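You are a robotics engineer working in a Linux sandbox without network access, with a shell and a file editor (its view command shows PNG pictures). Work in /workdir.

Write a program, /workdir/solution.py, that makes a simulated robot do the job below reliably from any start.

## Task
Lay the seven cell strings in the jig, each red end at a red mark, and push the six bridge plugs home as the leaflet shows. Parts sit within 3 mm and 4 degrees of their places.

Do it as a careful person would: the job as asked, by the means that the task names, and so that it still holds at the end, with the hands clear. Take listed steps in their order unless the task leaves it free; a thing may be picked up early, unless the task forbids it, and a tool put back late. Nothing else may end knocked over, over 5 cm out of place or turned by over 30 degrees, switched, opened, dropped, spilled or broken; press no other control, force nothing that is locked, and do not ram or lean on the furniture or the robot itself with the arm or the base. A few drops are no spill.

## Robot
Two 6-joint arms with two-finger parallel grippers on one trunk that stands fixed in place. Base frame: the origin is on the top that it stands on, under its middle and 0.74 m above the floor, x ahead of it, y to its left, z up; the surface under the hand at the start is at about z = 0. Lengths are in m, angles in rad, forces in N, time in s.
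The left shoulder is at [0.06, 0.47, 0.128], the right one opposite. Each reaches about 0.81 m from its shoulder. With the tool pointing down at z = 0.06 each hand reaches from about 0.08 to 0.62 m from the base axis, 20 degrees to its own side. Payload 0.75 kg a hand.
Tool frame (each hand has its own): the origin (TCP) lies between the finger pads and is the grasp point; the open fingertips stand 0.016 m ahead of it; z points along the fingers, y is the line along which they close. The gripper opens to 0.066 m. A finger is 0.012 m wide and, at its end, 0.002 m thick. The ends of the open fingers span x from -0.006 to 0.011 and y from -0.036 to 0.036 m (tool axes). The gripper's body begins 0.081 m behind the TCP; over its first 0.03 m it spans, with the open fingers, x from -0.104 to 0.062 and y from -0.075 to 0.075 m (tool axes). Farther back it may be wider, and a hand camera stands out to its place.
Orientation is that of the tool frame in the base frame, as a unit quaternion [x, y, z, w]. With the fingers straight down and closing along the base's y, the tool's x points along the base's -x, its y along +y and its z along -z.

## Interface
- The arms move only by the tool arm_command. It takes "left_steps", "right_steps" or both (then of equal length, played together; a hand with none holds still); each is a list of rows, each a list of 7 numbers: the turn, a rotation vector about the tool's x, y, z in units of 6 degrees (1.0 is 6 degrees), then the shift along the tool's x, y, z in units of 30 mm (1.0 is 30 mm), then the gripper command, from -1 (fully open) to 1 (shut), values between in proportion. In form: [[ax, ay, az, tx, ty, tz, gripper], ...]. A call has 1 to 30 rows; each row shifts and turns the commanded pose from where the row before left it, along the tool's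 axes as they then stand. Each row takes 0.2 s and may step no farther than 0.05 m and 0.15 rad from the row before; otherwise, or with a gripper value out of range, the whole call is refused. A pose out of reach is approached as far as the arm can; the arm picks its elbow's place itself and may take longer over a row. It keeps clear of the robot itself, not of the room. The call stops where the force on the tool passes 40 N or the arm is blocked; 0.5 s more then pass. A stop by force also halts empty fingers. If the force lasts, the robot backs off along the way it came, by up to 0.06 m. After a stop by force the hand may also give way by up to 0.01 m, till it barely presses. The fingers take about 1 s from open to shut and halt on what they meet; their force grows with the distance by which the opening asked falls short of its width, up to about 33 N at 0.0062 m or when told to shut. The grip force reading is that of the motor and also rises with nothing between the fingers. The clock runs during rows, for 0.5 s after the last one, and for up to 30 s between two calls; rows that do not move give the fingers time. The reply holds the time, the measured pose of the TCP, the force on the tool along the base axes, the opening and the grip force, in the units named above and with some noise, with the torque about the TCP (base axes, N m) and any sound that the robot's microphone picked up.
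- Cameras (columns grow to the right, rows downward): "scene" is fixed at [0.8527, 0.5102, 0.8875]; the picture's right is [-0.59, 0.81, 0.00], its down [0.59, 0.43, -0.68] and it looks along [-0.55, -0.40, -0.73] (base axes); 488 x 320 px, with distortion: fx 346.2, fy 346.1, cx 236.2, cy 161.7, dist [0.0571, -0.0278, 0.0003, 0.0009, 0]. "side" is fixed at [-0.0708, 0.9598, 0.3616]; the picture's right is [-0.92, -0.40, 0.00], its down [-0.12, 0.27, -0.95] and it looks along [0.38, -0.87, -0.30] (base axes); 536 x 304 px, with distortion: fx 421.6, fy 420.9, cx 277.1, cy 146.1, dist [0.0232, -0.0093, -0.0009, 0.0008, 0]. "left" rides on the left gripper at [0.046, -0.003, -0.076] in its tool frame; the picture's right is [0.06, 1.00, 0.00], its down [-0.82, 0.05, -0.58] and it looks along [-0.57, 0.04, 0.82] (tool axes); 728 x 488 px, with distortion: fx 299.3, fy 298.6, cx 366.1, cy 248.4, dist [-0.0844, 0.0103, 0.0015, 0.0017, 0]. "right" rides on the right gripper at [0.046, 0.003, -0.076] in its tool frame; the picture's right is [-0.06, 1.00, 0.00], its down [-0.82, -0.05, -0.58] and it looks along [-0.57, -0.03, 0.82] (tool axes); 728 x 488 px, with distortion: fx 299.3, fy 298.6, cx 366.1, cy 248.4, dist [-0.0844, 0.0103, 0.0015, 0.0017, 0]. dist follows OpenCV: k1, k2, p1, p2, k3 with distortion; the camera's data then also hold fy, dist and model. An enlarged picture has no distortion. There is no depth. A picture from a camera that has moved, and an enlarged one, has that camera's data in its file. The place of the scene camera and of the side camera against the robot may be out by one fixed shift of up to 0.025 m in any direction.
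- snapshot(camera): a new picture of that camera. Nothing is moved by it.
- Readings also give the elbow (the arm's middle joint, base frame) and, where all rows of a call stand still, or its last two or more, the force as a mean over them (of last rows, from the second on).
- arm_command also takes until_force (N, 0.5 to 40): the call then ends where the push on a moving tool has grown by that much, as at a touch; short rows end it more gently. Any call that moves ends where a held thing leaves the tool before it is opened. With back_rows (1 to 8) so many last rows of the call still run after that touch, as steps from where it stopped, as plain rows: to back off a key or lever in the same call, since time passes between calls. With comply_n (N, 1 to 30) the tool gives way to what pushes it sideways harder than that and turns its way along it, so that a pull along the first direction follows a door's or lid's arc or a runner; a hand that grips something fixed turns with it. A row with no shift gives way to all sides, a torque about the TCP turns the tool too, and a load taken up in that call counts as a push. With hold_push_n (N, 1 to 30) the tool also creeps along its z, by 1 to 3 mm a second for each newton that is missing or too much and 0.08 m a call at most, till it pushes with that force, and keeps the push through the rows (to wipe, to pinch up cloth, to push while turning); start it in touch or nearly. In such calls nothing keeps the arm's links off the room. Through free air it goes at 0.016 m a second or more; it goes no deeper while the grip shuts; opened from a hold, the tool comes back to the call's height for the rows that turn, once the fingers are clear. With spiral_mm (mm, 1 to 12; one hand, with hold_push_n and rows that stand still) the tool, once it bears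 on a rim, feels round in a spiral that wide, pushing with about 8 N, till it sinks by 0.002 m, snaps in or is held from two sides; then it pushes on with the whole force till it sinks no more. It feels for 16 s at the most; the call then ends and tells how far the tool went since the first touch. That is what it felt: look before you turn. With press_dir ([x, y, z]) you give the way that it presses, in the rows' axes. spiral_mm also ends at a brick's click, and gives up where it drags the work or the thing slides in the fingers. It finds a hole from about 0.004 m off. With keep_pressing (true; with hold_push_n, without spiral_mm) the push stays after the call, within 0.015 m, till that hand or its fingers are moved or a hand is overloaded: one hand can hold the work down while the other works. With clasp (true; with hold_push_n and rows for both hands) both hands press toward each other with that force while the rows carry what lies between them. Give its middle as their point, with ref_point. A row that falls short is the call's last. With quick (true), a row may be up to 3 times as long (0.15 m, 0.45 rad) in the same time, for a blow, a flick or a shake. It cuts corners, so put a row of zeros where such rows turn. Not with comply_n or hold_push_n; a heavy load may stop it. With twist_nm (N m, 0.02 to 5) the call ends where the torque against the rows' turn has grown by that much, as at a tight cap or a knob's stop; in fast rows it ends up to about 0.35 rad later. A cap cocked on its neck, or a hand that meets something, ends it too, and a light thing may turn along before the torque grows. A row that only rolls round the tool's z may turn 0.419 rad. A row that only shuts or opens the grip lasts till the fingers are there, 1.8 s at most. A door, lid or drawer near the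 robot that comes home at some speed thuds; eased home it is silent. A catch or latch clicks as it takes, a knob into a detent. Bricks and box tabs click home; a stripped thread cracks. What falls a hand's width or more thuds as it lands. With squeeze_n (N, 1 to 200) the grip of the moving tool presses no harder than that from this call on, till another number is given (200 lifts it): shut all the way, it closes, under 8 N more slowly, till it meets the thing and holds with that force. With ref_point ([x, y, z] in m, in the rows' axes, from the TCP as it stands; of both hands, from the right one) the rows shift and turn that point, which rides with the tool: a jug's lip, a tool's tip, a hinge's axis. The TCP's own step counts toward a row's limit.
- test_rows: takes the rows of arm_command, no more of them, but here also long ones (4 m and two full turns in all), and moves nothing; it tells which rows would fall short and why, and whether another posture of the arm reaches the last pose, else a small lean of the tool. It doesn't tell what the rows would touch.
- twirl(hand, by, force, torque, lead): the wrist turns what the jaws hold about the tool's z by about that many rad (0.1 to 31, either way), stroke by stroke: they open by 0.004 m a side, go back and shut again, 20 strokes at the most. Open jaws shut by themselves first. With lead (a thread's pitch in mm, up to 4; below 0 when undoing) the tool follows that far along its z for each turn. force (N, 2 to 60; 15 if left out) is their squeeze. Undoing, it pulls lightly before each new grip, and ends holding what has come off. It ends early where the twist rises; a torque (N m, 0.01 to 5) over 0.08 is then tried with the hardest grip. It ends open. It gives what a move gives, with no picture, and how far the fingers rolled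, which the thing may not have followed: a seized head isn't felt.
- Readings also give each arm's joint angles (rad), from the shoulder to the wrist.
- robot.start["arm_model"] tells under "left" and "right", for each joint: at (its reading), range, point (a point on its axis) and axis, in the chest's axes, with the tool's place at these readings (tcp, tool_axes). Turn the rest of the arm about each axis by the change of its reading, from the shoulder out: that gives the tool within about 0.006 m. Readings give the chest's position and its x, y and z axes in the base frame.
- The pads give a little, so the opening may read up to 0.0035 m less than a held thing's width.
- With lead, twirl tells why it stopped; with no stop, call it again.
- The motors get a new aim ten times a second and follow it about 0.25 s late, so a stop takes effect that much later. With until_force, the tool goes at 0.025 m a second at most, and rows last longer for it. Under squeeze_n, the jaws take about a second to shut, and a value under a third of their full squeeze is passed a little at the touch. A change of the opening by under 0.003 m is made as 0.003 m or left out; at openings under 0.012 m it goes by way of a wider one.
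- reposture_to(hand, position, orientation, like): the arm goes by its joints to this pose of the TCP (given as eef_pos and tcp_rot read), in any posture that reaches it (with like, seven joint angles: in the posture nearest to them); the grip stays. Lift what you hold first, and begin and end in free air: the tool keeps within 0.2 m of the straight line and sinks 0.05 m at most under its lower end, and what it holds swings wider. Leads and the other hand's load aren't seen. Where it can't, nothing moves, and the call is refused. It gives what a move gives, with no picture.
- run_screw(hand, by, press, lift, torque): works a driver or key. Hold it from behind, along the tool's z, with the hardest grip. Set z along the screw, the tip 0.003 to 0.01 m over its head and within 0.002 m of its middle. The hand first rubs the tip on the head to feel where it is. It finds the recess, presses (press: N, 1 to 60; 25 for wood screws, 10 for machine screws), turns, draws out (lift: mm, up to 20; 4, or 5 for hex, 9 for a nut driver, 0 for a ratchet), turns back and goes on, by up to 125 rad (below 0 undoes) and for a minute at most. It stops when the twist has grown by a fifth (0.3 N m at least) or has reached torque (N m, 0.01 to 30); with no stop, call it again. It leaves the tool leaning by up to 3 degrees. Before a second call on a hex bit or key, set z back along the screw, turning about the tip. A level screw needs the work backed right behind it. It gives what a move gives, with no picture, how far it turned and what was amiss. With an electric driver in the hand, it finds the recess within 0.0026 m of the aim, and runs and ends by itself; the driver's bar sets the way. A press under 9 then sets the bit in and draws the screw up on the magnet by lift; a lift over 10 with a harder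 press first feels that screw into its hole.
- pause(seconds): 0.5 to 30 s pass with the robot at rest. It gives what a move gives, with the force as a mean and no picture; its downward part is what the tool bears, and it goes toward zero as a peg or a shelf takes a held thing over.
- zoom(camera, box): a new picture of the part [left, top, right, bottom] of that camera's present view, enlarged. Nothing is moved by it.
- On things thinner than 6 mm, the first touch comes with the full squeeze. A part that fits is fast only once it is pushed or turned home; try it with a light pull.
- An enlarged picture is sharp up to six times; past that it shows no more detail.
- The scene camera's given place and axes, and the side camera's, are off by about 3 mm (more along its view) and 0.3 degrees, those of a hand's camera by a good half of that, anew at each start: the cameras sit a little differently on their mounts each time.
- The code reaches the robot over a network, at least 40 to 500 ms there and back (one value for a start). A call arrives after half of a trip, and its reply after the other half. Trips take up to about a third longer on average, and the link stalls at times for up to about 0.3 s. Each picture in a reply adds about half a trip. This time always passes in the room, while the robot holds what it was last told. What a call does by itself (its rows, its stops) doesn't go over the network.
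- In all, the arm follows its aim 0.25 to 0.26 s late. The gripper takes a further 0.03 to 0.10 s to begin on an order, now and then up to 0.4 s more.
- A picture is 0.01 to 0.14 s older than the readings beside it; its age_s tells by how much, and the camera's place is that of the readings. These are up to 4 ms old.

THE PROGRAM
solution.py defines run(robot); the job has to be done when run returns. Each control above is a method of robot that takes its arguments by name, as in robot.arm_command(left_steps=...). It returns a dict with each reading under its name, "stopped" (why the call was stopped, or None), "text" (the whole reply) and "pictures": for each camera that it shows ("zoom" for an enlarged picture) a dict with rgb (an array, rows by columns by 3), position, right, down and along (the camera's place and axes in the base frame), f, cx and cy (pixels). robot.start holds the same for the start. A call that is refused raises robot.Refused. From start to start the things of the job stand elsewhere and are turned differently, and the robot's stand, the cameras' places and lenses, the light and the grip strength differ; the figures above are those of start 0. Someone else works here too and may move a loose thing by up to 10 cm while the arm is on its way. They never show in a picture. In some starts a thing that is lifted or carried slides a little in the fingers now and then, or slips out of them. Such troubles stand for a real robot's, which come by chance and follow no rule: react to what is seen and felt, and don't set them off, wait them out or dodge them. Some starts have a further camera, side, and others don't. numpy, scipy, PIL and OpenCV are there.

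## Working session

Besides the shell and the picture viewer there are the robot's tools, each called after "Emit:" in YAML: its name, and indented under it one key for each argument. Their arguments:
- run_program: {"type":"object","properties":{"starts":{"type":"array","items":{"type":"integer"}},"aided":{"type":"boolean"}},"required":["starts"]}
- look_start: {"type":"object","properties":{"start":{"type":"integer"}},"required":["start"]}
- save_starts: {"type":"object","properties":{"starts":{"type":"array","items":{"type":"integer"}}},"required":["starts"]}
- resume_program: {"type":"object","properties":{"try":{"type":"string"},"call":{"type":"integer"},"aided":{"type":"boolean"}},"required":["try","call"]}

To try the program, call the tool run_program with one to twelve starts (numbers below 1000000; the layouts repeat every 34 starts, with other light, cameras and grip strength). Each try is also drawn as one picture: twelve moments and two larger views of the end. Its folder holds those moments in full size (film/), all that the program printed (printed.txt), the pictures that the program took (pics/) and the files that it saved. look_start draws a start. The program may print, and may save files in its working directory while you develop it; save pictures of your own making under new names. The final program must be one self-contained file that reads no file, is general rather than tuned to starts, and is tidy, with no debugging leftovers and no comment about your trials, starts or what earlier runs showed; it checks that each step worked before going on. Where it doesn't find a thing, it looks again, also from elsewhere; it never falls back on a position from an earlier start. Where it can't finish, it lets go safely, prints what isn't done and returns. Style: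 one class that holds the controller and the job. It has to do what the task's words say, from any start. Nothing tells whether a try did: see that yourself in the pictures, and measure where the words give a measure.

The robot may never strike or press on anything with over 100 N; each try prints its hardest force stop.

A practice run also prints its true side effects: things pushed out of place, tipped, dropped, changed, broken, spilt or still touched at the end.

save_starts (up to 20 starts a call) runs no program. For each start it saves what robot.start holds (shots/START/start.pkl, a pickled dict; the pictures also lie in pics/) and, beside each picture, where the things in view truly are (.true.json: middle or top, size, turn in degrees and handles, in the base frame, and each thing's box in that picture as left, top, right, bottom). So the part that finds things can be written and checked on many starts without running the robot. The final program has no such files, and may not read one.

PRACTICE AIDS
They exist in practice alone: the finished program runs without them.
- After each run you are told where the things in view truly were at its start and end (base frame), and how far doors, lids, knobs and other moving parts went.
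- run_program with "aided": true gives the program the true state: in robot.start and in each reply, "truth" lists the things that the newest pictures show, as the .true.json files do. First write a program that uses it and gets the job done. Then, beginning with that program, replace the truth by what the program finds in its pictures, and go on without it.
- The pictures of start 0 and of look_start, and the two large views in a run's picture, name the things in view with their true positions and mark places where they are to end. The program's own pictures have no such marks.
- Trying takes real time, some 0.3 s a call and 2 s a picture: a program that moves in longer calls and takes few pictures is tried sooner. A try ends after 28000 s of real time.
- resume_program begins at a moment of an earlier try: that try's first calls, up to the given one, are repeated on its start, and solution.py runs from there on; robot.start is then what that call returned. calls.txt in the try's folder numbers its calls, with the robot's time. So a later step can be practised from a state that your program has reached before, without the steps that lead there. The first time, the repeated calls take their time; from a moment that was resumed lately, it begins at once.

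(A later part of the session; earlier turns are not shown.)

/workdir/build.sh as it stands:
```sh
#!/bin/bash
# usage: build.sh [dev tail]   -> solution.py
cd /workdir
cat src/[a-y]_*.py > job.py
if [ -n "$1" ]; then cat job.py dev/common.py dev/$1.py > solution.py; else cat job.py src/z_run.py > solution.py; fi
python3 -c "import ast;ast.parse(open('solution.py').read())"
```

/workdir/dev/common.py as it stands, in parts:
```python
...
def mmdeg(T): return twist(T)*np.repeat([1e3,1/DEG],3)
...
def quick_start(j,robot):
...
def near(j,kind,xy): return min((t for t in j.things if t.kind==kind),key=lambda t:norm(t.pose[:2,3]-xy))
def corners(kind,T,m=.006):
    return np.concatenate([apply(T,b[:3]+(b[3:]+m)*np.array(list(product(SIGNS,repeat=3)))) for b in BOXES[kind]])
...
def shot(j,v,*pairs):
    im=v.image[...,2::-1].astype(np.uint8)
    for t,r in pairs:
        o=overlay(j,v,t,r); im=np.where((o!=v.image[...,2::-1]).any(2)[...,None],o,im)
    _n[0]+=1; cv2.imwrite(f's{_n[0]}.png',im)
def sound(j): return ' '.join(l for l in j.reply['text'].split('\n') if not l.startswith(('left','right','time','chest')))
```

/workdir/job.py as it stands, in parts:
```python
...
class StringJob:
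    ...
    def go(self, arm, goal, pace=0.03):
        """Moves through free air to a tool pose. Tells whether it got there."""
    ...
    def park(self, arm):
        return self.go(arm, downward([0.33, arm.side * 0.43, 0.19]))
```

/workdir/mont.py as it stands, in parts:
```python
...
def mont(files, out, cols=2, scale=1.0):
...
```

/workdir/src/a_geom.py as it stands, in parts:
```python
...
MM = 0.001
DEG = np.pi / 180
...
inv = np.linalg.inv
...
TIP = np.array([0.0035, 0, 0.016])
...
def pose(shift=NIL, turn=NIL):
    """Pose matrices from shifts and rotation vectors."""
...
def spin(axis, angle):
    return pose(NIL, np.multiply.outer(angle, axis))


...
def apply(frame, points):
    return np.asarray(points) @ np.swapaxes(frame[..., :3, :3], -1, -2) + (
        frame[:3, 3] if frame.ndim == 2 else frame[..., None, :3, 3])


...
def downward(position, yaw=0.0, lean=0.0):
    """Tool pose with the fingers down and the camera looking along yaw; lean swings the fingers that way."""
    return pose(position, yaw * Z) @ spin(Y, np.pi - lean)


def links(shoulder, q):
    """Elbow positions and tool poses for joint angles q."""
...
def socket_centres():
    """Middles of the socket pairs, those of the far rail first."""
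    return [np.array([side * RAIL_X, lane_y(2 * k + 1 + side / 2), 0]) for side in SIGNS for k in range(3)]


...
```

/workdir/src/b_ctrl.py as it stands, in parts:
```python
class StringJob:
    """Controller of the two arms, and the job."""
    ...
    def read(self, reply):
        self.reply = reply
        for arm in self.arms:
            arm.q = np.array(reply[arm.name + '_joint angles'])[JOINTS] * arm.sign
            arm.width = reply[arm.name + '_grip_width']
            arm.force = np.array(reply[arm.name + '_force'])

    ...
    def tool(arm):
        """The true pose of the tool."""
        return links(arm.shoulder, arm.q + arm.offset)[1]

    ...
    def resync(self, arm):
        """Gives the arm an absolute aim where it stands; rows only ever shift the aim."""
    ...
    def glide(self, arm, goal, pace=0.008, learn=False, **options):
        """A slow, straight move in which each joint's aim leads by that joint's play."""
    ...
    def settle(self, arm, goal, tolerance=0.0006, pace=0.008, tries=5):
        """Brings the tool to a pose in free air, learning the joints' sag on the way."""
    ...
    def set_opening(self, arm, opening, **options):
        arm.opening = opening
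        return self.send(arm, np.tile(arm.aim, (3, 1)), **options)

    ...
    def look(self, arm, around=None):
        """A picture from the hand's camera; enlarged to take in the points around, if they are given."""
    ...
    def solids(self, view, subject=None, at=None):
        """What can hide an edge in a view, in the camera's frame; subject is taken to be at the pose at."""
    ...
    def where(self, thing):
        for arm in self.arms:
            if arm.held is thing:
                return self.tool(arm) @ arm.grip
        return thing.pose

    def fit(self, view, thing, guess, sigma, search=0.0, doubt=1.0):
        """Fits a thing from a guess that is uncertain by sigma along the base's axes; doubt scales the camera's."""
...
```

View /workdir/start0/pics/000_scene.png

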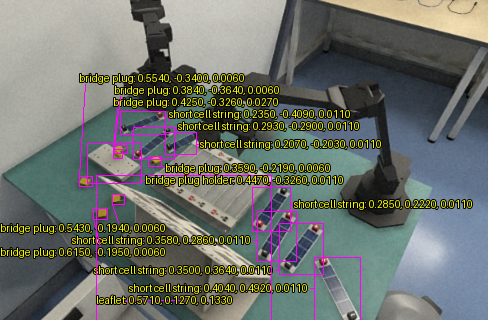

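```bash
cd /workdir && ls runs runs/013* runs/013*/pics; cat runs/013*/printed.txt | tail -60; cat truth.py mont.py
```

```text
runs:
003_start0
004_start0
005_start0
006_start0
007_start0
008_start0
009_start0
010_start0
011_start0
011_start1
011_start2
011_start3
012_start1
013_start0

runs/013_start0:
calls.txt
film
film.png
pics
printed.txt
s1.png
s2.png
s3.png
s4.png
s5.png
s6.png
s7.png
s8.png
s9.png
solution.py
state.pkl

runs/013_start0/pics:
000_left.json
000_left.png
000_right.json
000_right.png
000_scene.json
000_scene.png
000_side.json
000_side.png
006_left.json
006_left.png
007_left.json
007_left.png
009_left.json
009_left.png
012_left.json
012_left.png
014_left.json
014_left.png
017_left.json
017_left.png
021_left.json
021_left.png
025_right.json
025_right.png
026_right.json
026_right.png
028_right.json
028_right.png
031_right.json
031_right.png
033_right.json
033_right.png
036_right.json
036_right.png
040_right.json
040_right.png
044_zoom.json
044_zoom.png
057_zoom.json
057_zoom.png
066_zoom.json
066_zoom.png
083_zoom.json
083_zoom.png
100_zoom.json
100_zoom.png
113_zoom.json
113_zoom.png
129_zoom.json
129_zoom.png
148_zoom.json
148_zoom.png
153_zoom.json
153_zoom.png
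True True True
True True True
jig [313.02  -0.77  23.17   0.     0.    -0.24] [array([-0.38,  0.21,  0.01, -0.46, -1.98, -3.25]), array([ 0.68,  0.53, -0.48, -3.58,  0.16,  2.04])]
go True
0.8571428571428571 18 [ 1.2 -3.9  0.   0.1 -0.  -0.6]
down miss [ 0.4 -1.1 -0.1  0.3  0.2 -0. ] F [-7.4 -3.   0.9] w 0.0479 
shut miss [-1.2 -0.9  0.6  0.1 -0.1 -0.1] F [-5.5 -3.1  2.4] w 0.0287 
up miss [0.6 0.1 0.1 0.2 0.3 0. ] F [ 1.  -1.5 -6.4] w 0.0287 
up miss [-1.2 -0.7 -0.5  0.2 -0.2 -0.2] F [ 1.8  1.1 -3.8] w 0.0287 
up miss [ 0.4 -0.4  0.2  0.2  0.2 -0. ] F [-0.6  0.1 -6.6] w 0.0287 
  in hand 1.0 16 [ 2.7 -1.  -0.7 -0.6  0.1 -0.6]
go True
  in hand 0.89 32 [ 0.3  0.3 -0.7  0.5  0.5  0.6]
  jig 1.0 42 [ 0.8 -1.3 -0.4  0.   0.  -0. ]
hover 3 0 [ 4.3  0.8  2.3 -0.   0.1 -0. ] F [-7.  -9.6  0.1] 
  h 12 [ 2.9  2.3 -1.3  0.5 -0.3 -0.1] F [-0.2  0.6  5.6] 
  h 9 [ 4.2  3.4 -1.2  0.5 -0.7  0.6] F [0.8 4.7 9.5] 
  out [ 3.4  0.4  3.2  0.3 -0.2  0.1] F [-0.2  1.  -6.1] 
  in hand 0.94 30 [ 0.6 -0.5  0.2 -0.   0.7  0.4]
  jig 1.0 44 [ 0.8 -1.4 -0.5 -0.   0.  -0.1]
hover 2 0 [ 2.3 -0.   2.4 -0.1 -0.   0.2] F [ 4.9  9.9 -3.4] 
  h 12 [ 3.6  0.8 -0.7  0.2 -0.3  0.1] F [1.4 3.6 5.6] 
  h 9 [ 4.2  1.  -0.9  0.2 -0.8  0.2] F [2.  5.4 9. ] 
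  out [ 1.2 -2.2  5.1  0.   0.2 -0.2] F [ 0.2 -0.8 -7.1] 
  in hand 0.83 30 [-0.   0.9  0.1 -0.   0.3  0.2]
  jig 1.0 43 [ 0.9 -1.3 -0.3 -0.   0.  -0. ]
hover 0 2 [-0.1  1.9  3.8  0.2 -0.1 -0.2] F [-1.4 -4.6  1. ] 
  h 12 [-0.1  1.3 -1.8 -0.  -0.4 -0.3] F [-0.7 -1.6  4. ] 
  h 9 [ 1.6  1.  -1.7  0.1 -0.4 -0.3] F [-4.  -2.7  9. ] 
  out [-0.6  2.1  5.5 -0.  -0.1 -0.3] F [-0.4 -0.2 -6.3] 
  in hand 0.86 31 [-0.3 -0.5 -1.1 -0.   0.3 -0.2]
  jig 1.0 44 [ 0.9 -1.2 -0.6  0.   0.  -0.1]
hover 1.2 0 [ 1.4  0.1  2.  -0.1  0.1  0.2] F [ 4.4  8.3 -3.7] 
  h 12 [ 3.1  0.7 -1.3  0.3 -0.3 -0.2] F [0.2 1.8 4.5] 
  h 9 [ 3.2  0.8 -2.5  0.1 -0.8 -0. ] F [1.4 3.7 8.1] 
  out [ 1.3 -0.2  5.5  0.  -0.3 -0.3] F [-1.   0.  -6.2] 
  in hand 0.97 33 [ 0.4 -0.2  0.3  0.   0.4 -0.1]
  jig 1.0 44 [ 1.  -1.3 -0.4  0.   0.  -0.1]
hover 0 0 [-0.1 -0.9  2.  -0.2 -0.2  0.2] F [-5.3 -8.4 -0.3] 
  h 12 [-0.6  2.4 -1.3  0.4  0.2  0. ] F [-5.4 -9.6  1.3] 
  h 9 [ 0.7  3.6 -1.9  0.4 -0.4  0.4] F [-3.9 -6.2  6. ] 
  h 6 [ 2.2  4.6 -1.4  0.9 -0.6  0.3] F [1.2 5.6 8.3] 
  h 3 [ 2.1  4.3 -1.4  0.8 -0.8  0.1] F [-3.4 -0.9 11.1] 
  h 0 [ 2.3  4.8 -1.2  1.  -1.   0.1] F [-3.8 -2.6 12.8] 
  h -3 [ 2.8  5.3 -0.8  1.1 -1.2  0.1] F [-5.2 -2.1 17.1] 
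  h -6 [ 5.   6.  -2.2  1.2 -1.8  0.4] F [-5.9 -3.9 17.8] 
  h -9 [ 5.5  6.9 -1.8  1.4 -2.   0.4] F [-6.3 -8.  17.3] 
  h -12 [ 6.2  7.1 -1.7  1.6 -2.2  0.4] F [-4.3 -2.9 21.1] 
  h -16 [ 6.6  9.  -1.8  1.8 -2.6  0.6] F [-6.6 -5.5 23.4] 
  in hand 0.88 30 [-0.4 -0.6  0.9 -0.4  0.7 -0.5]
seated 0.2413793103448276 [ 5.2  8.8 13.6  1.  -1.9 -0.6]
import json,numpy as np
def things(s):
    th={}
    for c in ['scene','left','right','side']:
        try: d=json.load(open(f'/workdir/shots/{s}/pics/000_{c}.true.json'))
        except: continue
        for t in d['things']: th[(t['name'],tuple(t['centre']))]=t
    return list(th.values())
import sys, cv2, numpy as np
def mont(files, out, cols=2, scale=1.0):
    ims=[cv2.imread(f) if isinstance(f,str) else f for f in files]
    ims=[cv2.resize(i,None,fx=scale,fy=scale,interpolation=cv2.INTER_CUBIC if scale>1 else cv2.INTER_AREA) for i in ims]
    h=max(i.shape[0] for i in ims); w=max(i.shape[1] for i in ims)
    rows=(len(ims)+cols-1)//cols
    M=np.zeros((rows*h,cols*w,3),np.uint8)
    for k,i in enumerate(ims):
        M[(k//cols)*h:(k//cols)*h+i.shape[0],(k%cols)*w:(k%cols)*w+i.shape[1]]=i
    cv2.imwrite(out,M)
if __name__=='__main__':
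    mont(sys.argv[4:],sys.argv[1],int(sys.argv[2]),float(sys.argv[3]))
```

```bash
cd /workdir && R=runs/013_start0 && python3 mont.py v/a.png 2 1 $R/pics/044_zoom.png $R/pics/057_zoom.png $R/pics/066_zoom.png $R/pics/129_zoom.png
```

```text
(no output)
```

View /workdir/v/a.png

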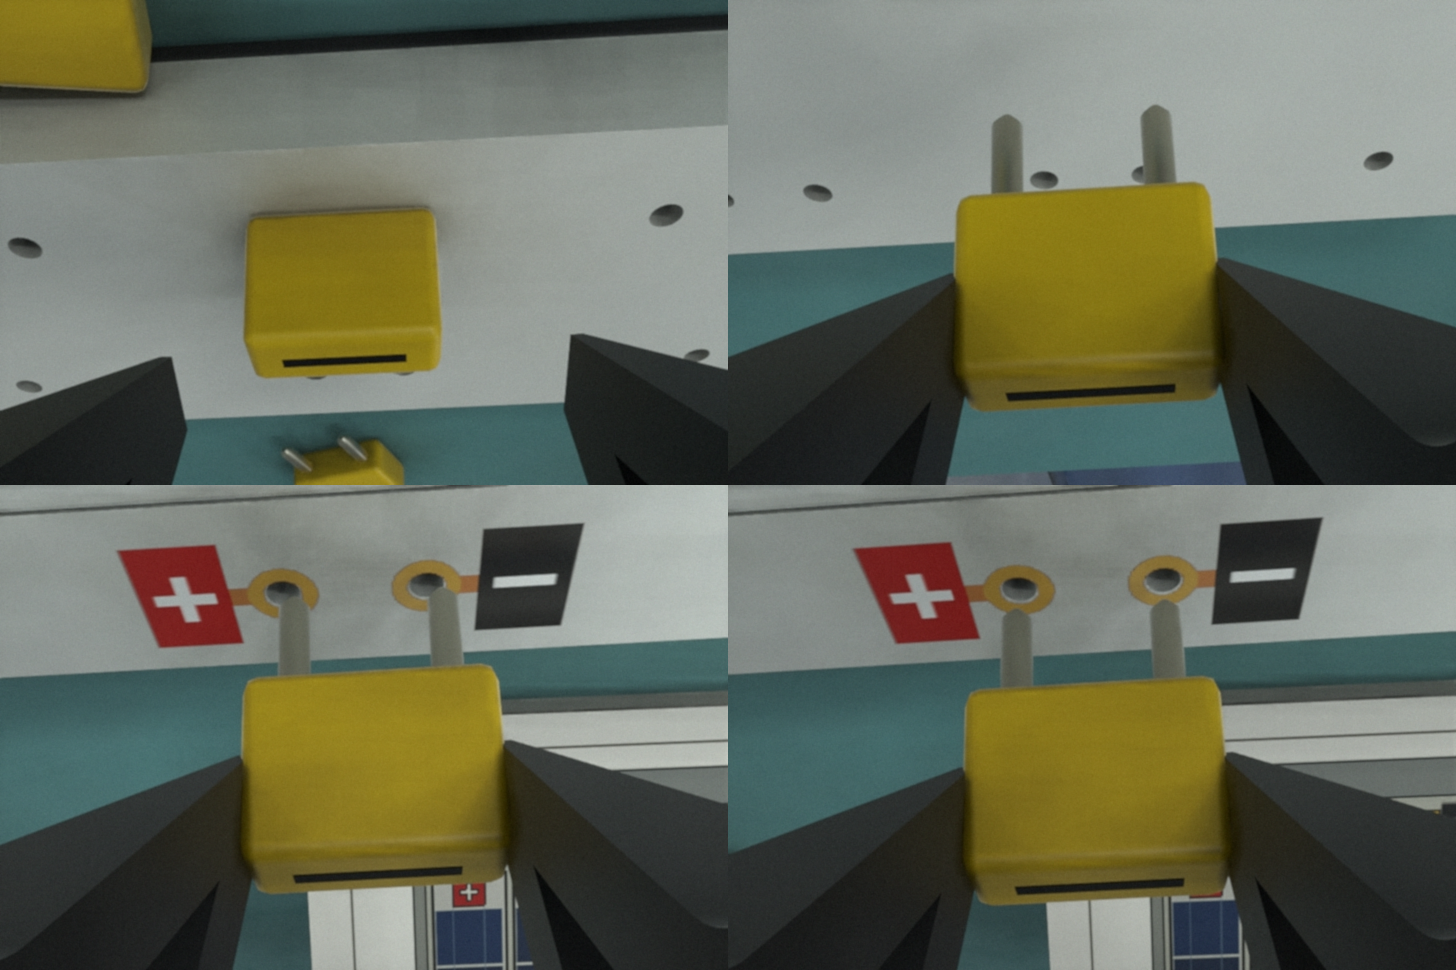

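```bash
cd /workdir && cat runs/013_start0/pics/129_zoom.json; cat t_str.py | head -60; tail -30 runs/013_start0/calls.txt | cut -c1-220
```

```text
{"position": [0.3239, -0.0686, 0.1032], "right": [0.0726, 0.9967, 0.0355], "down": [0.3478, -0.0586, 0.9357], "along": [0.9347, -0.0555, -0.3509], "f": 850.9, "cx": 379.1, "cy": 469.1, "age_s": 0.024}from job import *
exec(open('dev/common.py').read())
from mont import mont
L=pickle.load(open('runs/010_start0/log.pkl','rb'))
par=dict(bl=85,bw=20,br=.8,cp=32.6,ch=15.5,cy=19,cz=3,cx=75,hx=8,hy=9,cr=1.2,pl=5.3,pw=1.35,mw=1.35)
def model(d):
    g=SimpleNamespace(**{k:v*MM for k,v in d.items()})
    rows=outline(.0015*Z,(g.bl,g.bw,.0015),g.br,-BLUE,10)
    for cell in range(4): rows+=patch(np.array([(cell-1.5)*g.cp,0,g.cz]),g.ch*X,g.cy*Y,BLUE,(6,5))
    for end in SIGNS:
        top=np.array([end*g.cx,0,.021]); rows+=outline(top-.009*Z,(g.hx,g.hy,.009),g.cr,ANY,4,bottom=False)
        for (u,v),s in product([(Y,X),(X,Y)][:2 if end>0 else 1],SIGNS):
            u,v=s*g.pl*u,(g.pw if end>0 else g.mw)*v
            rows+=line(top+u-v,top+u+v,1,unit(u),-DARK,Z,-Z)
            for t in SIGNS: rows+=line(top+.4*u+t*v,top+u+t*v,2,unit(t*v),-DARK,Z,-Z,inset=.25)
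    return np.c_[np.array(rows),np.arange(len(rows))]
def sol(v,F): return v.fingers+[(F@pose(b[:3]),box_faces(b[3:]-.0008)) for b in BOXES['string']]
import job
views=[]
for tag,v,T,k in L:
    v.image=StringJob.new_view(dict(rgb=v.image,f=1,cx=0,cy=0)).image
    if tag=='snap':
        F=inv(v.pose)@T; C=np.diag(np.repeat([.005,.02],3)**2); F=fit_edges(v,F,EDGES['string'],sol(v,F),C,.008).frame; views.append([F,[v]])
    else: views[-1][1].append(v)
for zoomed in (1,):
  for it in range(7):
    M=model(par); OB=[]
    for k,(F,vs) in enumerate(views):
        for v in (vs[1:] if zoomed else vs[:1]):
            e=M[:,:20]; eye=inv(F)[:3,3]-e[:,:3]; P=contour(F,e)[0]
            ok=((e[:,9:12]*eye).sum(1)>=0)&((e[:,12:15]*eye).sum(1)<=0)&in_frame(v,P)&~hidden(P,sol(v,F)); idx=np.flatnonzero(ok)
            _,px,ac=edge_pixels(v,F,e[idx]); off,f=find_edges(v,px,ac,e[idx,15:19],[8,6,4,3,3,3,3][it]); OB.append((k,v,idx[f],(px+off[:,None]*ac)[f],ac[f]))
    names=list(par)
    def fun(x):
        M=model({k:par[k]+d for k,d in zip(names,x)})[:,:20]; n=len(names)
        return np.concatenate([((project(v,contour(views[k][0]@untwist(x[n+6*k:n+6*k+6]*MM),M[i])[0])-u)*ac).sum(1) for k,v,i,u,ac in OB]+[x[:n]*.1,[(par['bl']+x[0]-85)*50]])
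    r=least_squares(fun,np.zeros(len(names)+6*len(views)),loss='cauchy',f_scale=[2,1.5,1,.5,.5,.5,.5][it],max_nfev=12); x=r.x; n=len(names)
    par={k:par[k]+d for k,d in zip(names,x)}
    for k in range(len(views)): views[k][0]=views[k][0]@untwist(x[n+6*k:n+6*k+6]*MM)
  print(np.median(abs(r.fun)),{k:round(float(v),2) for k,v in par.items()})
M=model(par)[:,:20]; ims=[]
for F,vs in views:
    for v in vs:
        r=fit_edges(v,F,M,sol(v,F),np.diag(np.repeat([.005,.02],3)**2)); print(round(v.focal[0]),round(r.share,2),mmdeg(inv(F)@r.frame),mmdeg(v.pose@r.frame)[2:5])
98 149.4 s arm_command
99 151.0 s arm_command
100 152.6 s arm_command
101 154.0 s arm_command
102 155.3 s arm_command
103 156.8 s arm_command
104 158.1 s arm_command
105 159.5 s arm_command
106 159.6 s zoom
107 161.1 s arm_command
108 162.5 s arm_command
109 163.9 s arm_command
110 165.3 s arm_command
111 166.7 s arm_command
112 168.3 s arm_command
113 169.9 s arm_command
114 171.7 s arm_command
115 173.7 s arm_command
116 175.9 s arm_command
117 178.4 s arm_command
118 180.9 s arm_command
119 183.7 s arm_command
120 186.7 s arm_command
121 189.9 s arm_command
122 190.0 s zoom
123 191.5 s arm_command
124 192.9 s arm_command
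125 195.1 s arm_command
126 195.2 s zoom
127 199.0 s arm_command
```

```bash
cd /workdir && cat > dev/e7.py <<'EOF'
def run(robot):
    j=StringJob(robot); quick_start(j,robot); a=j.right; np.set_printoptions(precision=1); LOG=[]
    def keep(tag,v,T):
        w=SimpleNamespace(**v.__dict__); w.image=v.image[...,:3].astype(np.uint8); w.arm=None; LOG.append((tag,w,T,[s for s in j.solids(v,None)])); pickle.dump(LOG,open('log.pkl','wb'))
    # a few views of lying plugs
    for xy,yaw,lean in (((.359,-.219),30,0),((.543,-.194),40,20),((.384,-.364),0,10)):
        t=near(j,'plug',xy); j.go(a,downward(t.pose[:3,3]+[0,0,.06],yaw*DEG,lean*DEG)); v=j.look(a,corners('plug',t.pose,.012)); keep('lying',v,t.pose)
    t=near(j,'plug',(.425,-.326)); truth=t.pose.copy()
    if t.pose[0,0]<0: t.pose=t.pose@spin(Z,np.pi); truth=t.pose.copy()
    g=downward([.002,0,.011],0,35*DEG)@pose(-TIP)
    j.set_opening(a,.048); j.go(a,t.pose@g@pose(-.035*Z))
    v=j.look(a,corners('plug',t.pose,.012)); r=j.fit(v,t,t.pose,[.004,.004,.001,.01,.01,.05],.008); t.pose=r.pose; keep('standing',v,t.pose)
    G=t.pose@g; j.settle(a,G@pose(-.015*Z),.001); j.settle(a,G)
    j.set_opening(a,0); a.held=t; a.grip=inv(j.tool(a))@t.pose
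    for h in (.012,.04): j.glide(a,pose(h*Z)@G,.008)
    def inhand(v):
        r=j.fit(v,t,j.where(t),[.002]*3+[.04]*3,.004); print('  in hand',round(r.share,2),r.count,mmdeg(inv(j.where(t))@r.pose)); a.grip=inv(j.tool(a))@r.pose; keep('hand',v,r.pose); return r
    v=j.look(a,corners('plug',j.where(t))); inhand(v)
    slot=pose(socket_centres()[0]); J=j.jig.pose
    j.go(a,pose(.035*Z)@J@slot@inv(a.grip))
    def see():
        v=j.look(a,np.r_[corners('plug',j.where(t)),apply(J@slot,[[0,.04,0],[0,-.04,0],[-.015,0,0]])]); r=inhand(v)
        rj=j.fit(v,j.jig,j.jig.pose,np.full(6,1e-4),.003); shot(j,v,(t,r),(j.jig,rj)); print('  jig',round(rj.share,2),rj.count,mmdeg(inv(j.jig.pose@slot)@rj.pose@slot)); return rj.pose
    def at(tag): print(tag,mmdeg(inv(J@slot)@j.where(t)@pose(-.015*Z)),'F',a.force,sound(j))
    for dx,dy in((0,0),(2,1)):
        j.settle(a,pose(.018*Z)@J@slot@inv(a.grip)); J=see(); S=J@slot@pose([dx*MM,dy*MM,0])
        j.settle(a,pose(.0165*Z)@S@inv(a.grip),.0005); at(f'hover {dx} {dy}')
        down=(inv(links(a.shoulder,a.aim)[1])[:3,:3]@-Z).tolist()
        j.read(robot.arm_command(right_steps=[[0,0,0,0,0,0,1]]*3,hold_push_n=12,spiral_mm=4,press_dir=down)); at('spiral'); print(j.reply['stopped'])
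        see(); a.aim=a.q.copy(); a.synced=False; j.resync(a); at('resync')
        for h in (.008,.025): j.glide(a,pose(h*Z)@S@inv(a.grip),.004); at('  out')
    see()
EOF
./build.sh e7
```

```text
(no output)
```

Emit:
run_program:
  starts: [0]
  aided: true

```text
start 0: the program ran to its end; ended at 144 s after 86 calls; force stops 0; side effects: lu bridge2 is still touched; picture: runs/014_start0/film.png
truly, at the start (base frame, m): short cell string middle [0.404, 0.492, 0.011], turned 143.0 degrees; short cell string middle [0.35, 0.364, 0.011], turned 88.0 degrees; short cell string middle [0.358, 0.286, 0.011], turned 94.0 degrees; short cell string middle [0.285, 0.222, 0.011], turned -88.0 degrees; short cell string middle [0.207, -0.203, 0.011], turned 74.0 degrees; short cell string middle [0.293, -0.29, 0.011], turned -89.0 degrees; short cell string middle [0.235, -0.409, 0.011], turned 70.0 degrees; bridge plug middle [0.359, -0.219, 0.006], turned -102.0 degrees; bridge plug middle [0.543, -0.194, 0.006], turned 47.0 degrees; bridge plug middle [0.425, -0.326, 0.027], turned -91.0 degrees; bridge plug middle [0.615, -0.195, 0.006], turned -132.0 degrees; bridge plug middle [0.384, -0.364, 0.006], turned 81.0 degrees; bridge plug middle [0.554, -0.34, 0.006], turned 109.0 degrees; leaflet middle [0.571, 0.127, 0.133], turned -91.0 degrees; bridge plug holder middle [0.447, -0.326, 0.011], turned -91.0 degrees
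truly, at the end (base frame, m): short cell string middle [0.404, 0.492, 0.011], turned 143.0 degrees; short cell string middle [0.35, 0.364, 0.011], turned 88.0 degrees; short cell string middle [0.358, 0.286, 0.011], turned 94.0 degrees; short cell string middle [0.285, 0.222, 0.011], turned -88.0 degrees; short cell string middle [0.207, -0.203, 0.011], turned 74.0 degrees; short cell string middle [0.293, -0.29, 0.011], turned -89.0 degrees; short cell string middle [0.235, -0.409, 0.011], turned 70.0 degrees; bridge plug middle [0.359, -0.219, 0.006], turned -102.0 degrees; bridge plug middle [0.543, -0.194, 0.006], turned 47.0 degrees; bridge plug middle [0.415, -0.065, 0.055], turned -90.0 degrees; bridge plug middle [0.615, -0.195, 0.006], turned -132.0 degrees; bridge plug middle [0.384, -0.364, 0.006], turned 81.0 degrees; bridge plug middle [0.554, -0.34, 0.006], turned 109.0 degrees; leaflet middle [0.571, 0.127, 0.133], turned -91.0 degrees; bridge plug holder middle [0.447, -0.326, 0.011], turned -91.0 degrees
True True True
True True True
jig [313.06  -0.96  23.24   0.     0.    -0.22] [array([-0.39,  0.24, -0.05, -0.47, -1.96, -3.27]), array([ 0.86,  0.45, -0.38, -3.85,  0.1 ,  2.23])]
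  in hand 1.0 32 [ 2.2  0.1 -1.7 -1.1  1.3 -0.3]
  in hand 1.0 32 [0.9 0.1 0.5 0.2 0.4 0.5]
  jig 0.98 43 [ 0.2 -0.2  0.2 -0.  -0.   0. ]
hover 0 0 [ 1.2 -0.2  1.7  0.2 -0.  -0.4] F [1.  0.8 3.3] 
spiral [  1.1  -0.5 -11.7  -1.    0.1  -0.2] F [1.1 2.1 1.7] the right tool went since the first touch: [0.0003, 0.0006, -0.0055] stopped in row 3 (right hand): it sank and bears again, or is held from two sides; the commanded pose is now the measured one
stopped in row 3 (right hand): it sank and bears again, or is held from two sides; the commanded pose is now the measured one
  in hand 0.8 16 [-0.1  0.7  0.1 -0.5 -0.1 -0.2]
  jig 0.97 32 [-0.1 -0.1  0.2 -0.  -0.   0. ]
resync [  1.    0.  -11.6  -1.5  -0.   -0.5] F [ 1.2  1.7 -0.7] 
  out [ 1.   0.3 -9.1 -0.   0.1 -0.1] F [ 8.4 13.3 -4.8] 
  out [-0.5 -0.9  9.7 -0.4 -0.1  0.1] F [ 0.8  0.8 -5.3] 
  in hand 0.91 30 [-0.2 -1.1 -0.8  0.3  0.4  0.5]
  jig 0.93 39 [ 0.1 -0.5  0.3 -0.  -0.   0. ]
hover 2 1 [ 1.4  0.1  0.3 -0.3  0.1 -0. ] F [0.8 1.3 2.4] 
spiral [  1.2   0.1 -11.    0.5  -0.6   0.4] F [0.7 1.6 0.3] the right tool went since the first touch: [-0.001, -0.001, -0.0088] stopped in row 3 (right hand): it sank and bears again, or is held from two sides; the commanded pose is now the measured one
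stopped in row 3 (right hand): it sank and bears again, or is held from two sides; the commanded pose is now the measured one
  in hand 0.85 17 [-0.2  0.4  0.1 -0.4 -0.1 -0.6]
  jig 0.97 33 [-0.1 -0.2  0.2 -0.   0.   0. ]
resync [  1.1   0.2 -10.9   0.   -0.7  -0.3] F [ 1.4  1.3 -0.7] 
  out [ 0.7  0.3 -9.1  0.   0.1 -0.2] F [-1.7 -0.3 -7.7] 
  out [ 2.1  0.7 11.6  0.2 -0.1  0. ] F [-0.3  2.1 -6. ] 
  in hand 0.97 35 [-0.3 -0.1  0.2  0.5  1.2  0.5]
  jig 1.0 48 [ 0.2 -0.3  0.3 -0.  -0.   0. ]
```

```bash
cd /workdir && python3 - <<'EOF'
s=open('dev/e7.py').read()
i=s.index('    for dx,dy in((0,0)')
s=s[:i]+'''    for dx,dy in((-2.5,-2),):
        j.settle(a,pose(.018*Z)@J@slot@inv(a.grip)); J=see(); S=J@slot@pose([dx*MM,dy*MM,0])
        j.settle(a,pose(.0165*Z)@S@inv(a.grip),.0005); at(f'hover {dx} {dy}')
        down=(inv(links(a.shoulder,a.aim)[1])[:3,:3]@-Z).tolist()
        j.read(robot.arm_command(right_steps=[[0,0,0,0,0,0,1]]*3,hold_push_n=12,spiral_mm=4,press_dir=down)); at('spiral')
        see()
        for f in (15,20,25,30):
            j.read(robot.arm_command(right_steps=[[0,0,0,0,0,0,1]]*8,hold_push_n=f,press_dir=down)); at(f'push {f}')
        see(); a.aim=a.q.copy(); a.synced=False; j.resync(a); at('resync')
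    j.set_opening(a,.04); t.pose=j.where(t); a.held=None; j.glide(a,j.tool(a)@pose(-.04*Z))
    def seated():
        v=j.look(a,corners('plug',t.pose,.02)); r=j.fit(v,t,t.pose,[.002]*3+[.03]*3,.003); rj=j.fit(v,j.jig,j.jig.pose,np.full(6,1e-4),.003); shot(j,v,(t,r),(j.jig,rj)); keep('seated',v,r.pose)
        print('seated',r.share,r.count,mmdeg(inv(rj.pose@slot)@r.pose))
    seated()
    j.set_opening(a,0); P=downward(apply(J@slot,[0,0,.024]),0,0)@pose(-TIP); j.go(a,pose(.02*Z)@P); j.settle(a,pose(.005*Z)@P)
    for f in (10,20,30):
        j.read(robot.arm_command(right_steps=[[0,0,0,0,0,0,1]]*8,hold_push_n=f)); print('press',f,mmdeg(inv(J@slot)@j.tool(a)@pose(TIP))[:3],a.force,sound(j))
    a.aim=a.q.copy(); a.synced=False; j.resync(a); j.glide(a,pose(.03*Z)@P); j.set_opening(a,.06); j.go(a,t.pose@g@pose(-.04*Z)); seated(); j.park(a)
'''
open('dev/e7.py','w').write(s)
EOF
./build.sh e7
```

```text
(no output)
```

Emit:
run_program:
  starts: [0]
  aided: true

```text
start 0: the program ran to its end; ended at 169 s after 93 calls; force stops 0; side effects: none; picture: runs/015_start0/film.png
truly, at the start (base frame, m): short cell string middle [0.404, 0.492, 0.011], turned 143.0 degrees; short cell string middle [0.35, 0.364, 0.011], turned 88.0 degrees; short cell string middle [0.358, 0.286, 0.011], turned 94.0 degrees; short cell string middle [0.285, 0.222, 0.011], turned -88.0 degrees; short cell string middle [0.207, -0.203, 0.011], turned 74.0 degrees; short cell string middle [0.293, -0.29, 0.011], turned -89.0 degrees; short cell string middle [0.235, -0.409, 0.011], turned 70.0 degrees; bridge plug middle [0.359, -0.219, 0.006], turned -102.0 degrees; bridge plug middle [0.543, -0.194, 0.006], turned 47.0 degrees; bridge plug middle [0.425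, -0.326, 0.027], turned -91.0 degrees; bridge plug middle [0.615, -0.195, 0.006], turned -132.0 degrees; bridge plug middle [0.384, -0.364, 0.006], turned 81.0 degrees; bridge plug middle [0.554, -0.34, 0.006], turned 109.0 degrees; leaflet middle [0.571, 0.127, 0.133], turned -91.0 degrees; bridge plug holder middle [0.447, -0.326, 0.011], turned -91.0 degrees
truly, at the end (base frame, m): short cell string middle [0.404, 0.492, 0.011], turned 143.0 degrees; short cell string middle [0.35, 0.364, 0.011], turned 88.0 degrees; short cell string middle [0.358, 0.286, 0.011], turned 94.0 degrees; short cell string middle [0.285, 0.222, 0.011], turned -88.0 degrees; short cell string middle [0.207, -0.203, 0.011], turned 74.0 degrees; short cell string middle [0.293, -0.29, 0.011], turned -89.0 degrees; short cell string middle [0.235, -0.409, 0.011], turned 70.0 degrees; bridge plug middle [0.359, -0.219, 0.006], turned -102.0 degrees; bridge plug middle [0.543, -0.194, 0.006], turned 47.0 degrees; bridge plug middle [0.414, -0.065, 0.028], turned -90.0 degrees; bridge plug middle [0.615, -0.195, 0.006], turned -132.0 degrees; bridge plug middle [0.384, -0.364, 0.006], turned 81.0 degrees; bridge plug middle [0.554, -0.34, 0.006], turned 109.0 degrees; bridge plug holder middle [0.447, -0.326, 0.011], turned -91.0 degrees; leaflet middle [0.571, 0.127, 0.133], turned -91.0 degrees
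True True True
True True True
jig [313.12  -1.19  23.24   0.     0.    -0.24] [array([-0.39,  0.28, -0.1 , -0.47, -1.94, -3.26]), array([ 0.85,  0.39, -0.33, -3.84,  0.1 ,  2.25])]
  in hand 1.0 21 [ 1.4  0.4  0.2 -0.3  0.   0.4]
  in hand 1.0 32 [ 1.6  0.2 -0.1 -0.1  0.9 -0.5]
  jig 0.98 43 [ 0.2 -0.2  0.4 -0.  -0.1  0. ]
hover -2.5 -2 [-1.2 -1.8  2.4  0.1 -0.3  0.1] F [ 7.1 10.8 -2.6] 
spiral [  1.2   0.4 -11.6   2.3  -2.7   0.1] F [-0.2 -4.5 10.9] the right tool went since the first touch: [-0.0001, -0.0007, -0.0067]
  in hand 0.89 16 [ 0.4 -0.  -0.5 -0.2 -0.3 -0. ]
  jig 1.0 31 [-0.2 -0.1  0.4 -0.   0.   0. ]
push 15 [  2.4   0.6 -11.5   2.1  -3.    0.1] F [-0.3 -5.3 15.8] 
push 20 [  2.8   0.7 -16.4   2.   -3.    0.2] F [-2.2 -5.3 22. ] heard: snap
push 25 [  4.1   0.9 -17.    2.1  -3.6   0.2] F [-5.7 -9.6 27.7] 
push 30 [  5.    2.  -17.3   2.4  -4.1   0.1] F [ -9.9 -13.8  35. ] 
  in hand 0.0 0 [-0.  0. -0.  0.  0. -0.]
  jig 0.88 28 [ 0.1 -0.1 -0.  -0.1  0.   0. ]
resync [  4.6   2.3 -16.4   2.4  -4.3   0.2] F [0.7 1.1 0. ] 
seated 1.0 30 [ 2.7  0.5 -1.1  0.7 -4.7 -0. ]
press 10 [ 2.3  2.6 23.1] [ 5.3  5.5 12.1] 
press 20 [ 3.3  3.6 23.6] [-1.6 -3.5 21.6] 
press 30 [ 3.4  4.1 23.1] [-2.3 -5.7 33.6] 
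seated 1.0 34 [ 2.1  0.8 -0.6 -0.7 -3.9 -0. ]
```

```bash
cd /workdir && ls runs/009_start0 runs/009_start0/pics runs/010_start0 | head -90 | tr '\n' ' '; python3 mont.py v/a.png 2 1 runs/015_start0/pics/012_left.png runs/015_start0/pics/031_right.png runs/015_start0/pics/007_left.png runs/015_start0/pics/026_right.png; ls runs/015_start0/pics | tr '\n' ' '; python3 -c "
import pickle;d=pickle.load(open('jigfit.pkl','rb'));print(type(d),list(d.items())[:3] if isinstance(d,dict) else d[:3])"
```

```text
runs/009_start0: calls.txt film film.png pics printed.txt s1.png s10.png s2.png s3.png s4.png s5.png s6.png s7.png s8.png s9.png solution.py state.pkl  runs/009_start0/pics: 000_left.json 000_left.png 000_right.json 000_right.png 000_scene.json 000_scene.png 000_side.json 000_side.png 004_left.json 004_left.png 005_left.json 005_left.png 007_left.json 007_left.png 010_left.json 010_left.png 012_left.json 012_left.png 015_left.json 015_left.png 019_left.json 019_left.png 023_right.json 023_right.png 024_right.json 024_right.png 027_right.json 027_right.png 029_right.json 029_right.png 032_right.json 032_right.png 034_right.json 034_right.png 038_right.json 038_right.png 042_right.json 042_right.png 056_right.json 056_right.png 063_right.json 063_right.png 069_right.json 069_right.png 078_right.json 078_right.png 082_right.json 082_right.png 095_right.json 095_right.png 103_right.json 103_right.png 108_right.json 108_right.png 117_right.json 117_right.png  runs/010_start0: calls.txt film film.png log.pkl pics printed.txt solution.py state.pkl 000_left.json 000_left.png 000_right.json 000_right.png 000_scene.json 000_scene.png 000_side.json 000_side.png 006_left.json 006_left.png 007_left.json 007_left.png 009_left.json 009_left.png 012_left.json 012_left.png 014_left.json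 014_left.png 017_left.json 017_left.png 021_left.json 021_left.png 025_right.json 025_right.png 026_right.json 026_right.png 029_right.json 029_right.png 031_right.json 031_right.png 034_right.json 034_right.png 036_right.json 036_right.png 040_right.json 040_right.png 042_zoom.json 042_zoom.png 045_zoom.json 045_zoom.png 047_zoom.json 047_zoom.png 051_zoom.json 051_zoom.png 069_zoom.json 069_zoom.png 076_zoom.json 076_zoom.png 085_zoom.json 085_zoom.png 091_zoom.json 091_zoom.png 095_zoom.json 095_zoom.png 113_zoom.json 113_zoom.png <class 'tuple'> (array([0.046     , 0.10631736, 0.00974008, 0.00902938, 0.00585859,
       0.00455416]), {1: array([[ 0.07945645,  0.99601147, -0.04059328,  0.06281623],
       [ 0.77611108, -0.03625601,  0.62955309, -0.05087416],
       [ 0.62557036, -0.08152695, -0.77589631,  0.27671347],
       [ 0.        ,  0.        ,  0.        ,  1.        ]]), 2: array([[ 0.10673475,  0.99301576, -0.05027318, -0.02637428],
       [ 0.77920129, -0.05213122,  0.62460202, -0.04053853],
       [ 0.61761885, -0.10583967, -0.77932337,  0.28496528],
       [ 0.        ,  0.        ,  0.        ,  1.        ]]), 3: array([[ 0.07204476,  0.99651862, -0.04195464,  0.00837931],
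       [ 0.7760433 , -0.02958202,  0.62998548,  0.02064923],
       [ 0.62655116, -0.07794576, -0.77547283,  0.20107308],
       [ 0.        ,  0.        ,  0.        ,  1.        ]]), 4: array([[ 0.06099626,  0.99741462, -0.03799389,  0.1094108 ],
       [ 0.77892059, -0.02376296,  0.6266722 ,  0.01293776],
       [ 0.62414916, -0.06781888, -0.77835623,  0.19710657],
       [ 0.        ,  0.        ,  0.        ,  1.        ]]), 5: array([[ 0.09946218,  0.99458303, -0.03019703, -0.07492828],
       [ 0.77326279, -0.05815865,  0.63141288,  0.01992659],
       [ 0.62623632, -0.08615195, -0.77485864,  0.21244977],
       [ 0.        ,  0.        ,  0.        ,  1.        ]]), 7: array([[-0.99311097,  0.09506699, -0.06850457,  0.00145176],
       [ 0.04208972,  0.8350152 ,  0.54861469, -0.09243136],
       [ 0.1093575 ,  0.54195192, -0.83326409,  0.25059643],
       [ 0.        ,  0.        ,  0.        ,  1.        ]]), 9: array([[-0.09255105, -0.99472926,  0.04413611, -0.01273132],
       [-0.84073293,  0.10181853,  0.53179048,  0.00360538],
       [-0.53348143,  0.01211109, -0.84572506,  0.21118149],
       [ 0.        ,  0.        ,  0.        ,  1.        ]]), 10: array([[-0.07407645, -0.99575932,  0.05455329, -0.11506042],
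       [-0.83579799,  0.09183222,  0.54130265,  0.01983759],
       [-0.5440169 , -0.00549775, -0.83905625,  0.2120086 ],
       [ 0.        ,  0.        ,  0.        ,  1.        ]]), 11: array([[-0.09694609, -0.99465567,  0.0355183 ,  0.00533245],
       [-0.84000157,  0.1009096 ,  0.53311782,  0.0019133 ],
       [-0.5338528 ,  0.02184827, -0.84529512,  0.2145659 ],
       [ 0.        ,  0.        ,  0.        ,  1.        ]])})
```

View /workdir/v/a.png

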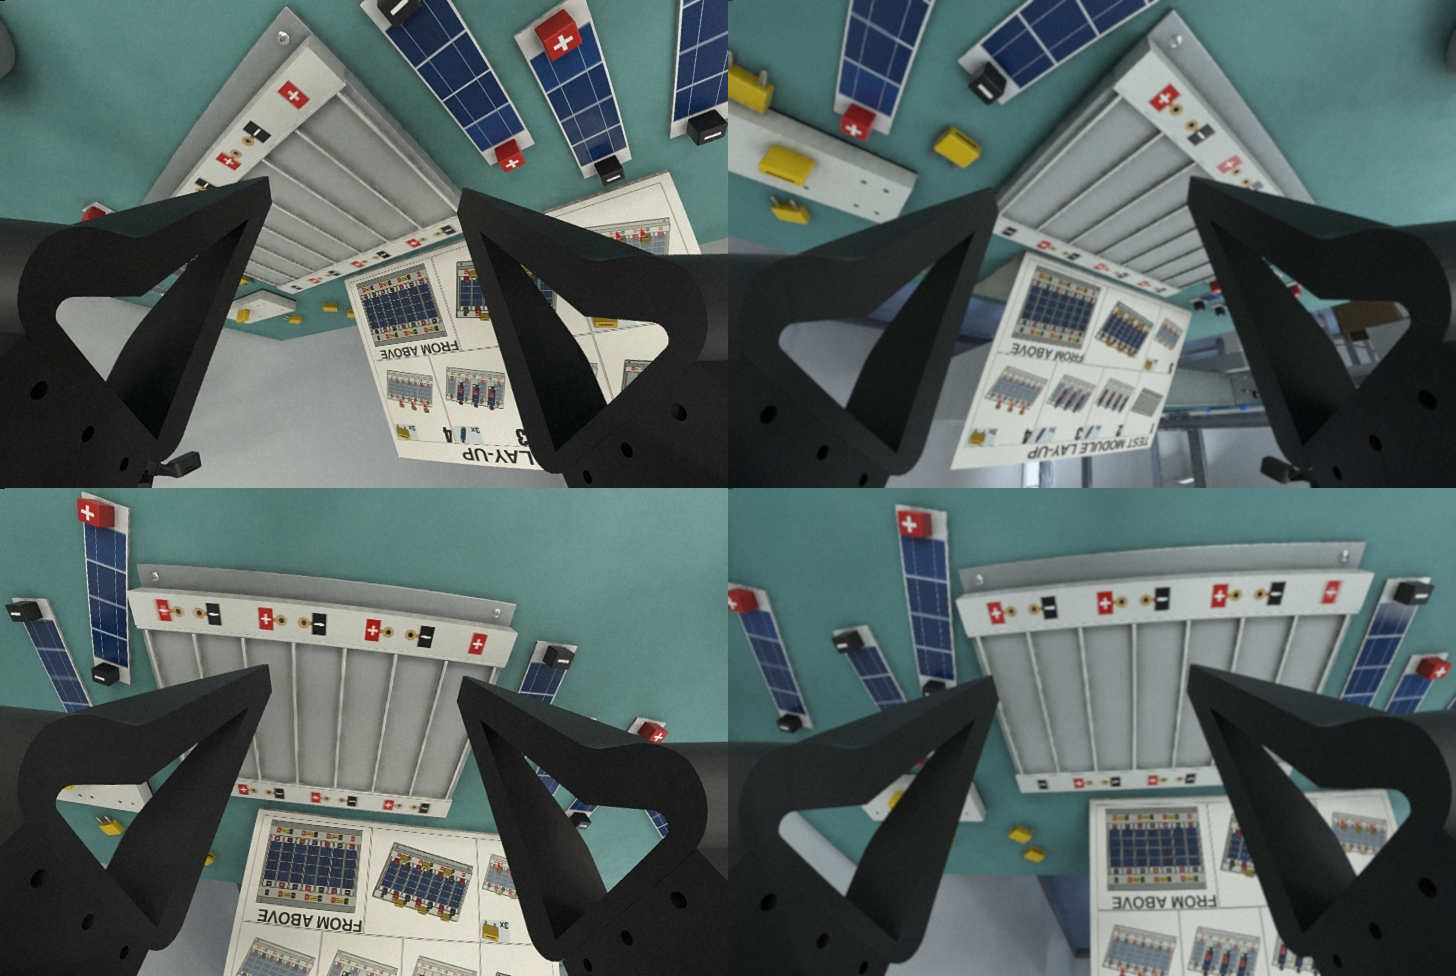

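```bash
cd /workdir && python3 - <<'EOF'
from job import *
import pickle
from mont import mont
L=pickle.load(open('runs/015_start0/log.pkl','rb'))
print([(l[0],round(l[1].focal[0])) for l in L])
mont([L[i][1].image[...,::-1].copy() for i in (0,1,2,6,8,9)],'v/a.png',3,.8)
EOF
```

```text
[('lying', 712), ('lying', 749), ('lying', 800), ('standing', 821), ('hand', 856), ('hand', 818), ('hand', 875), ('hand', 880), ('seated', 639), ('seated', 632)]
```

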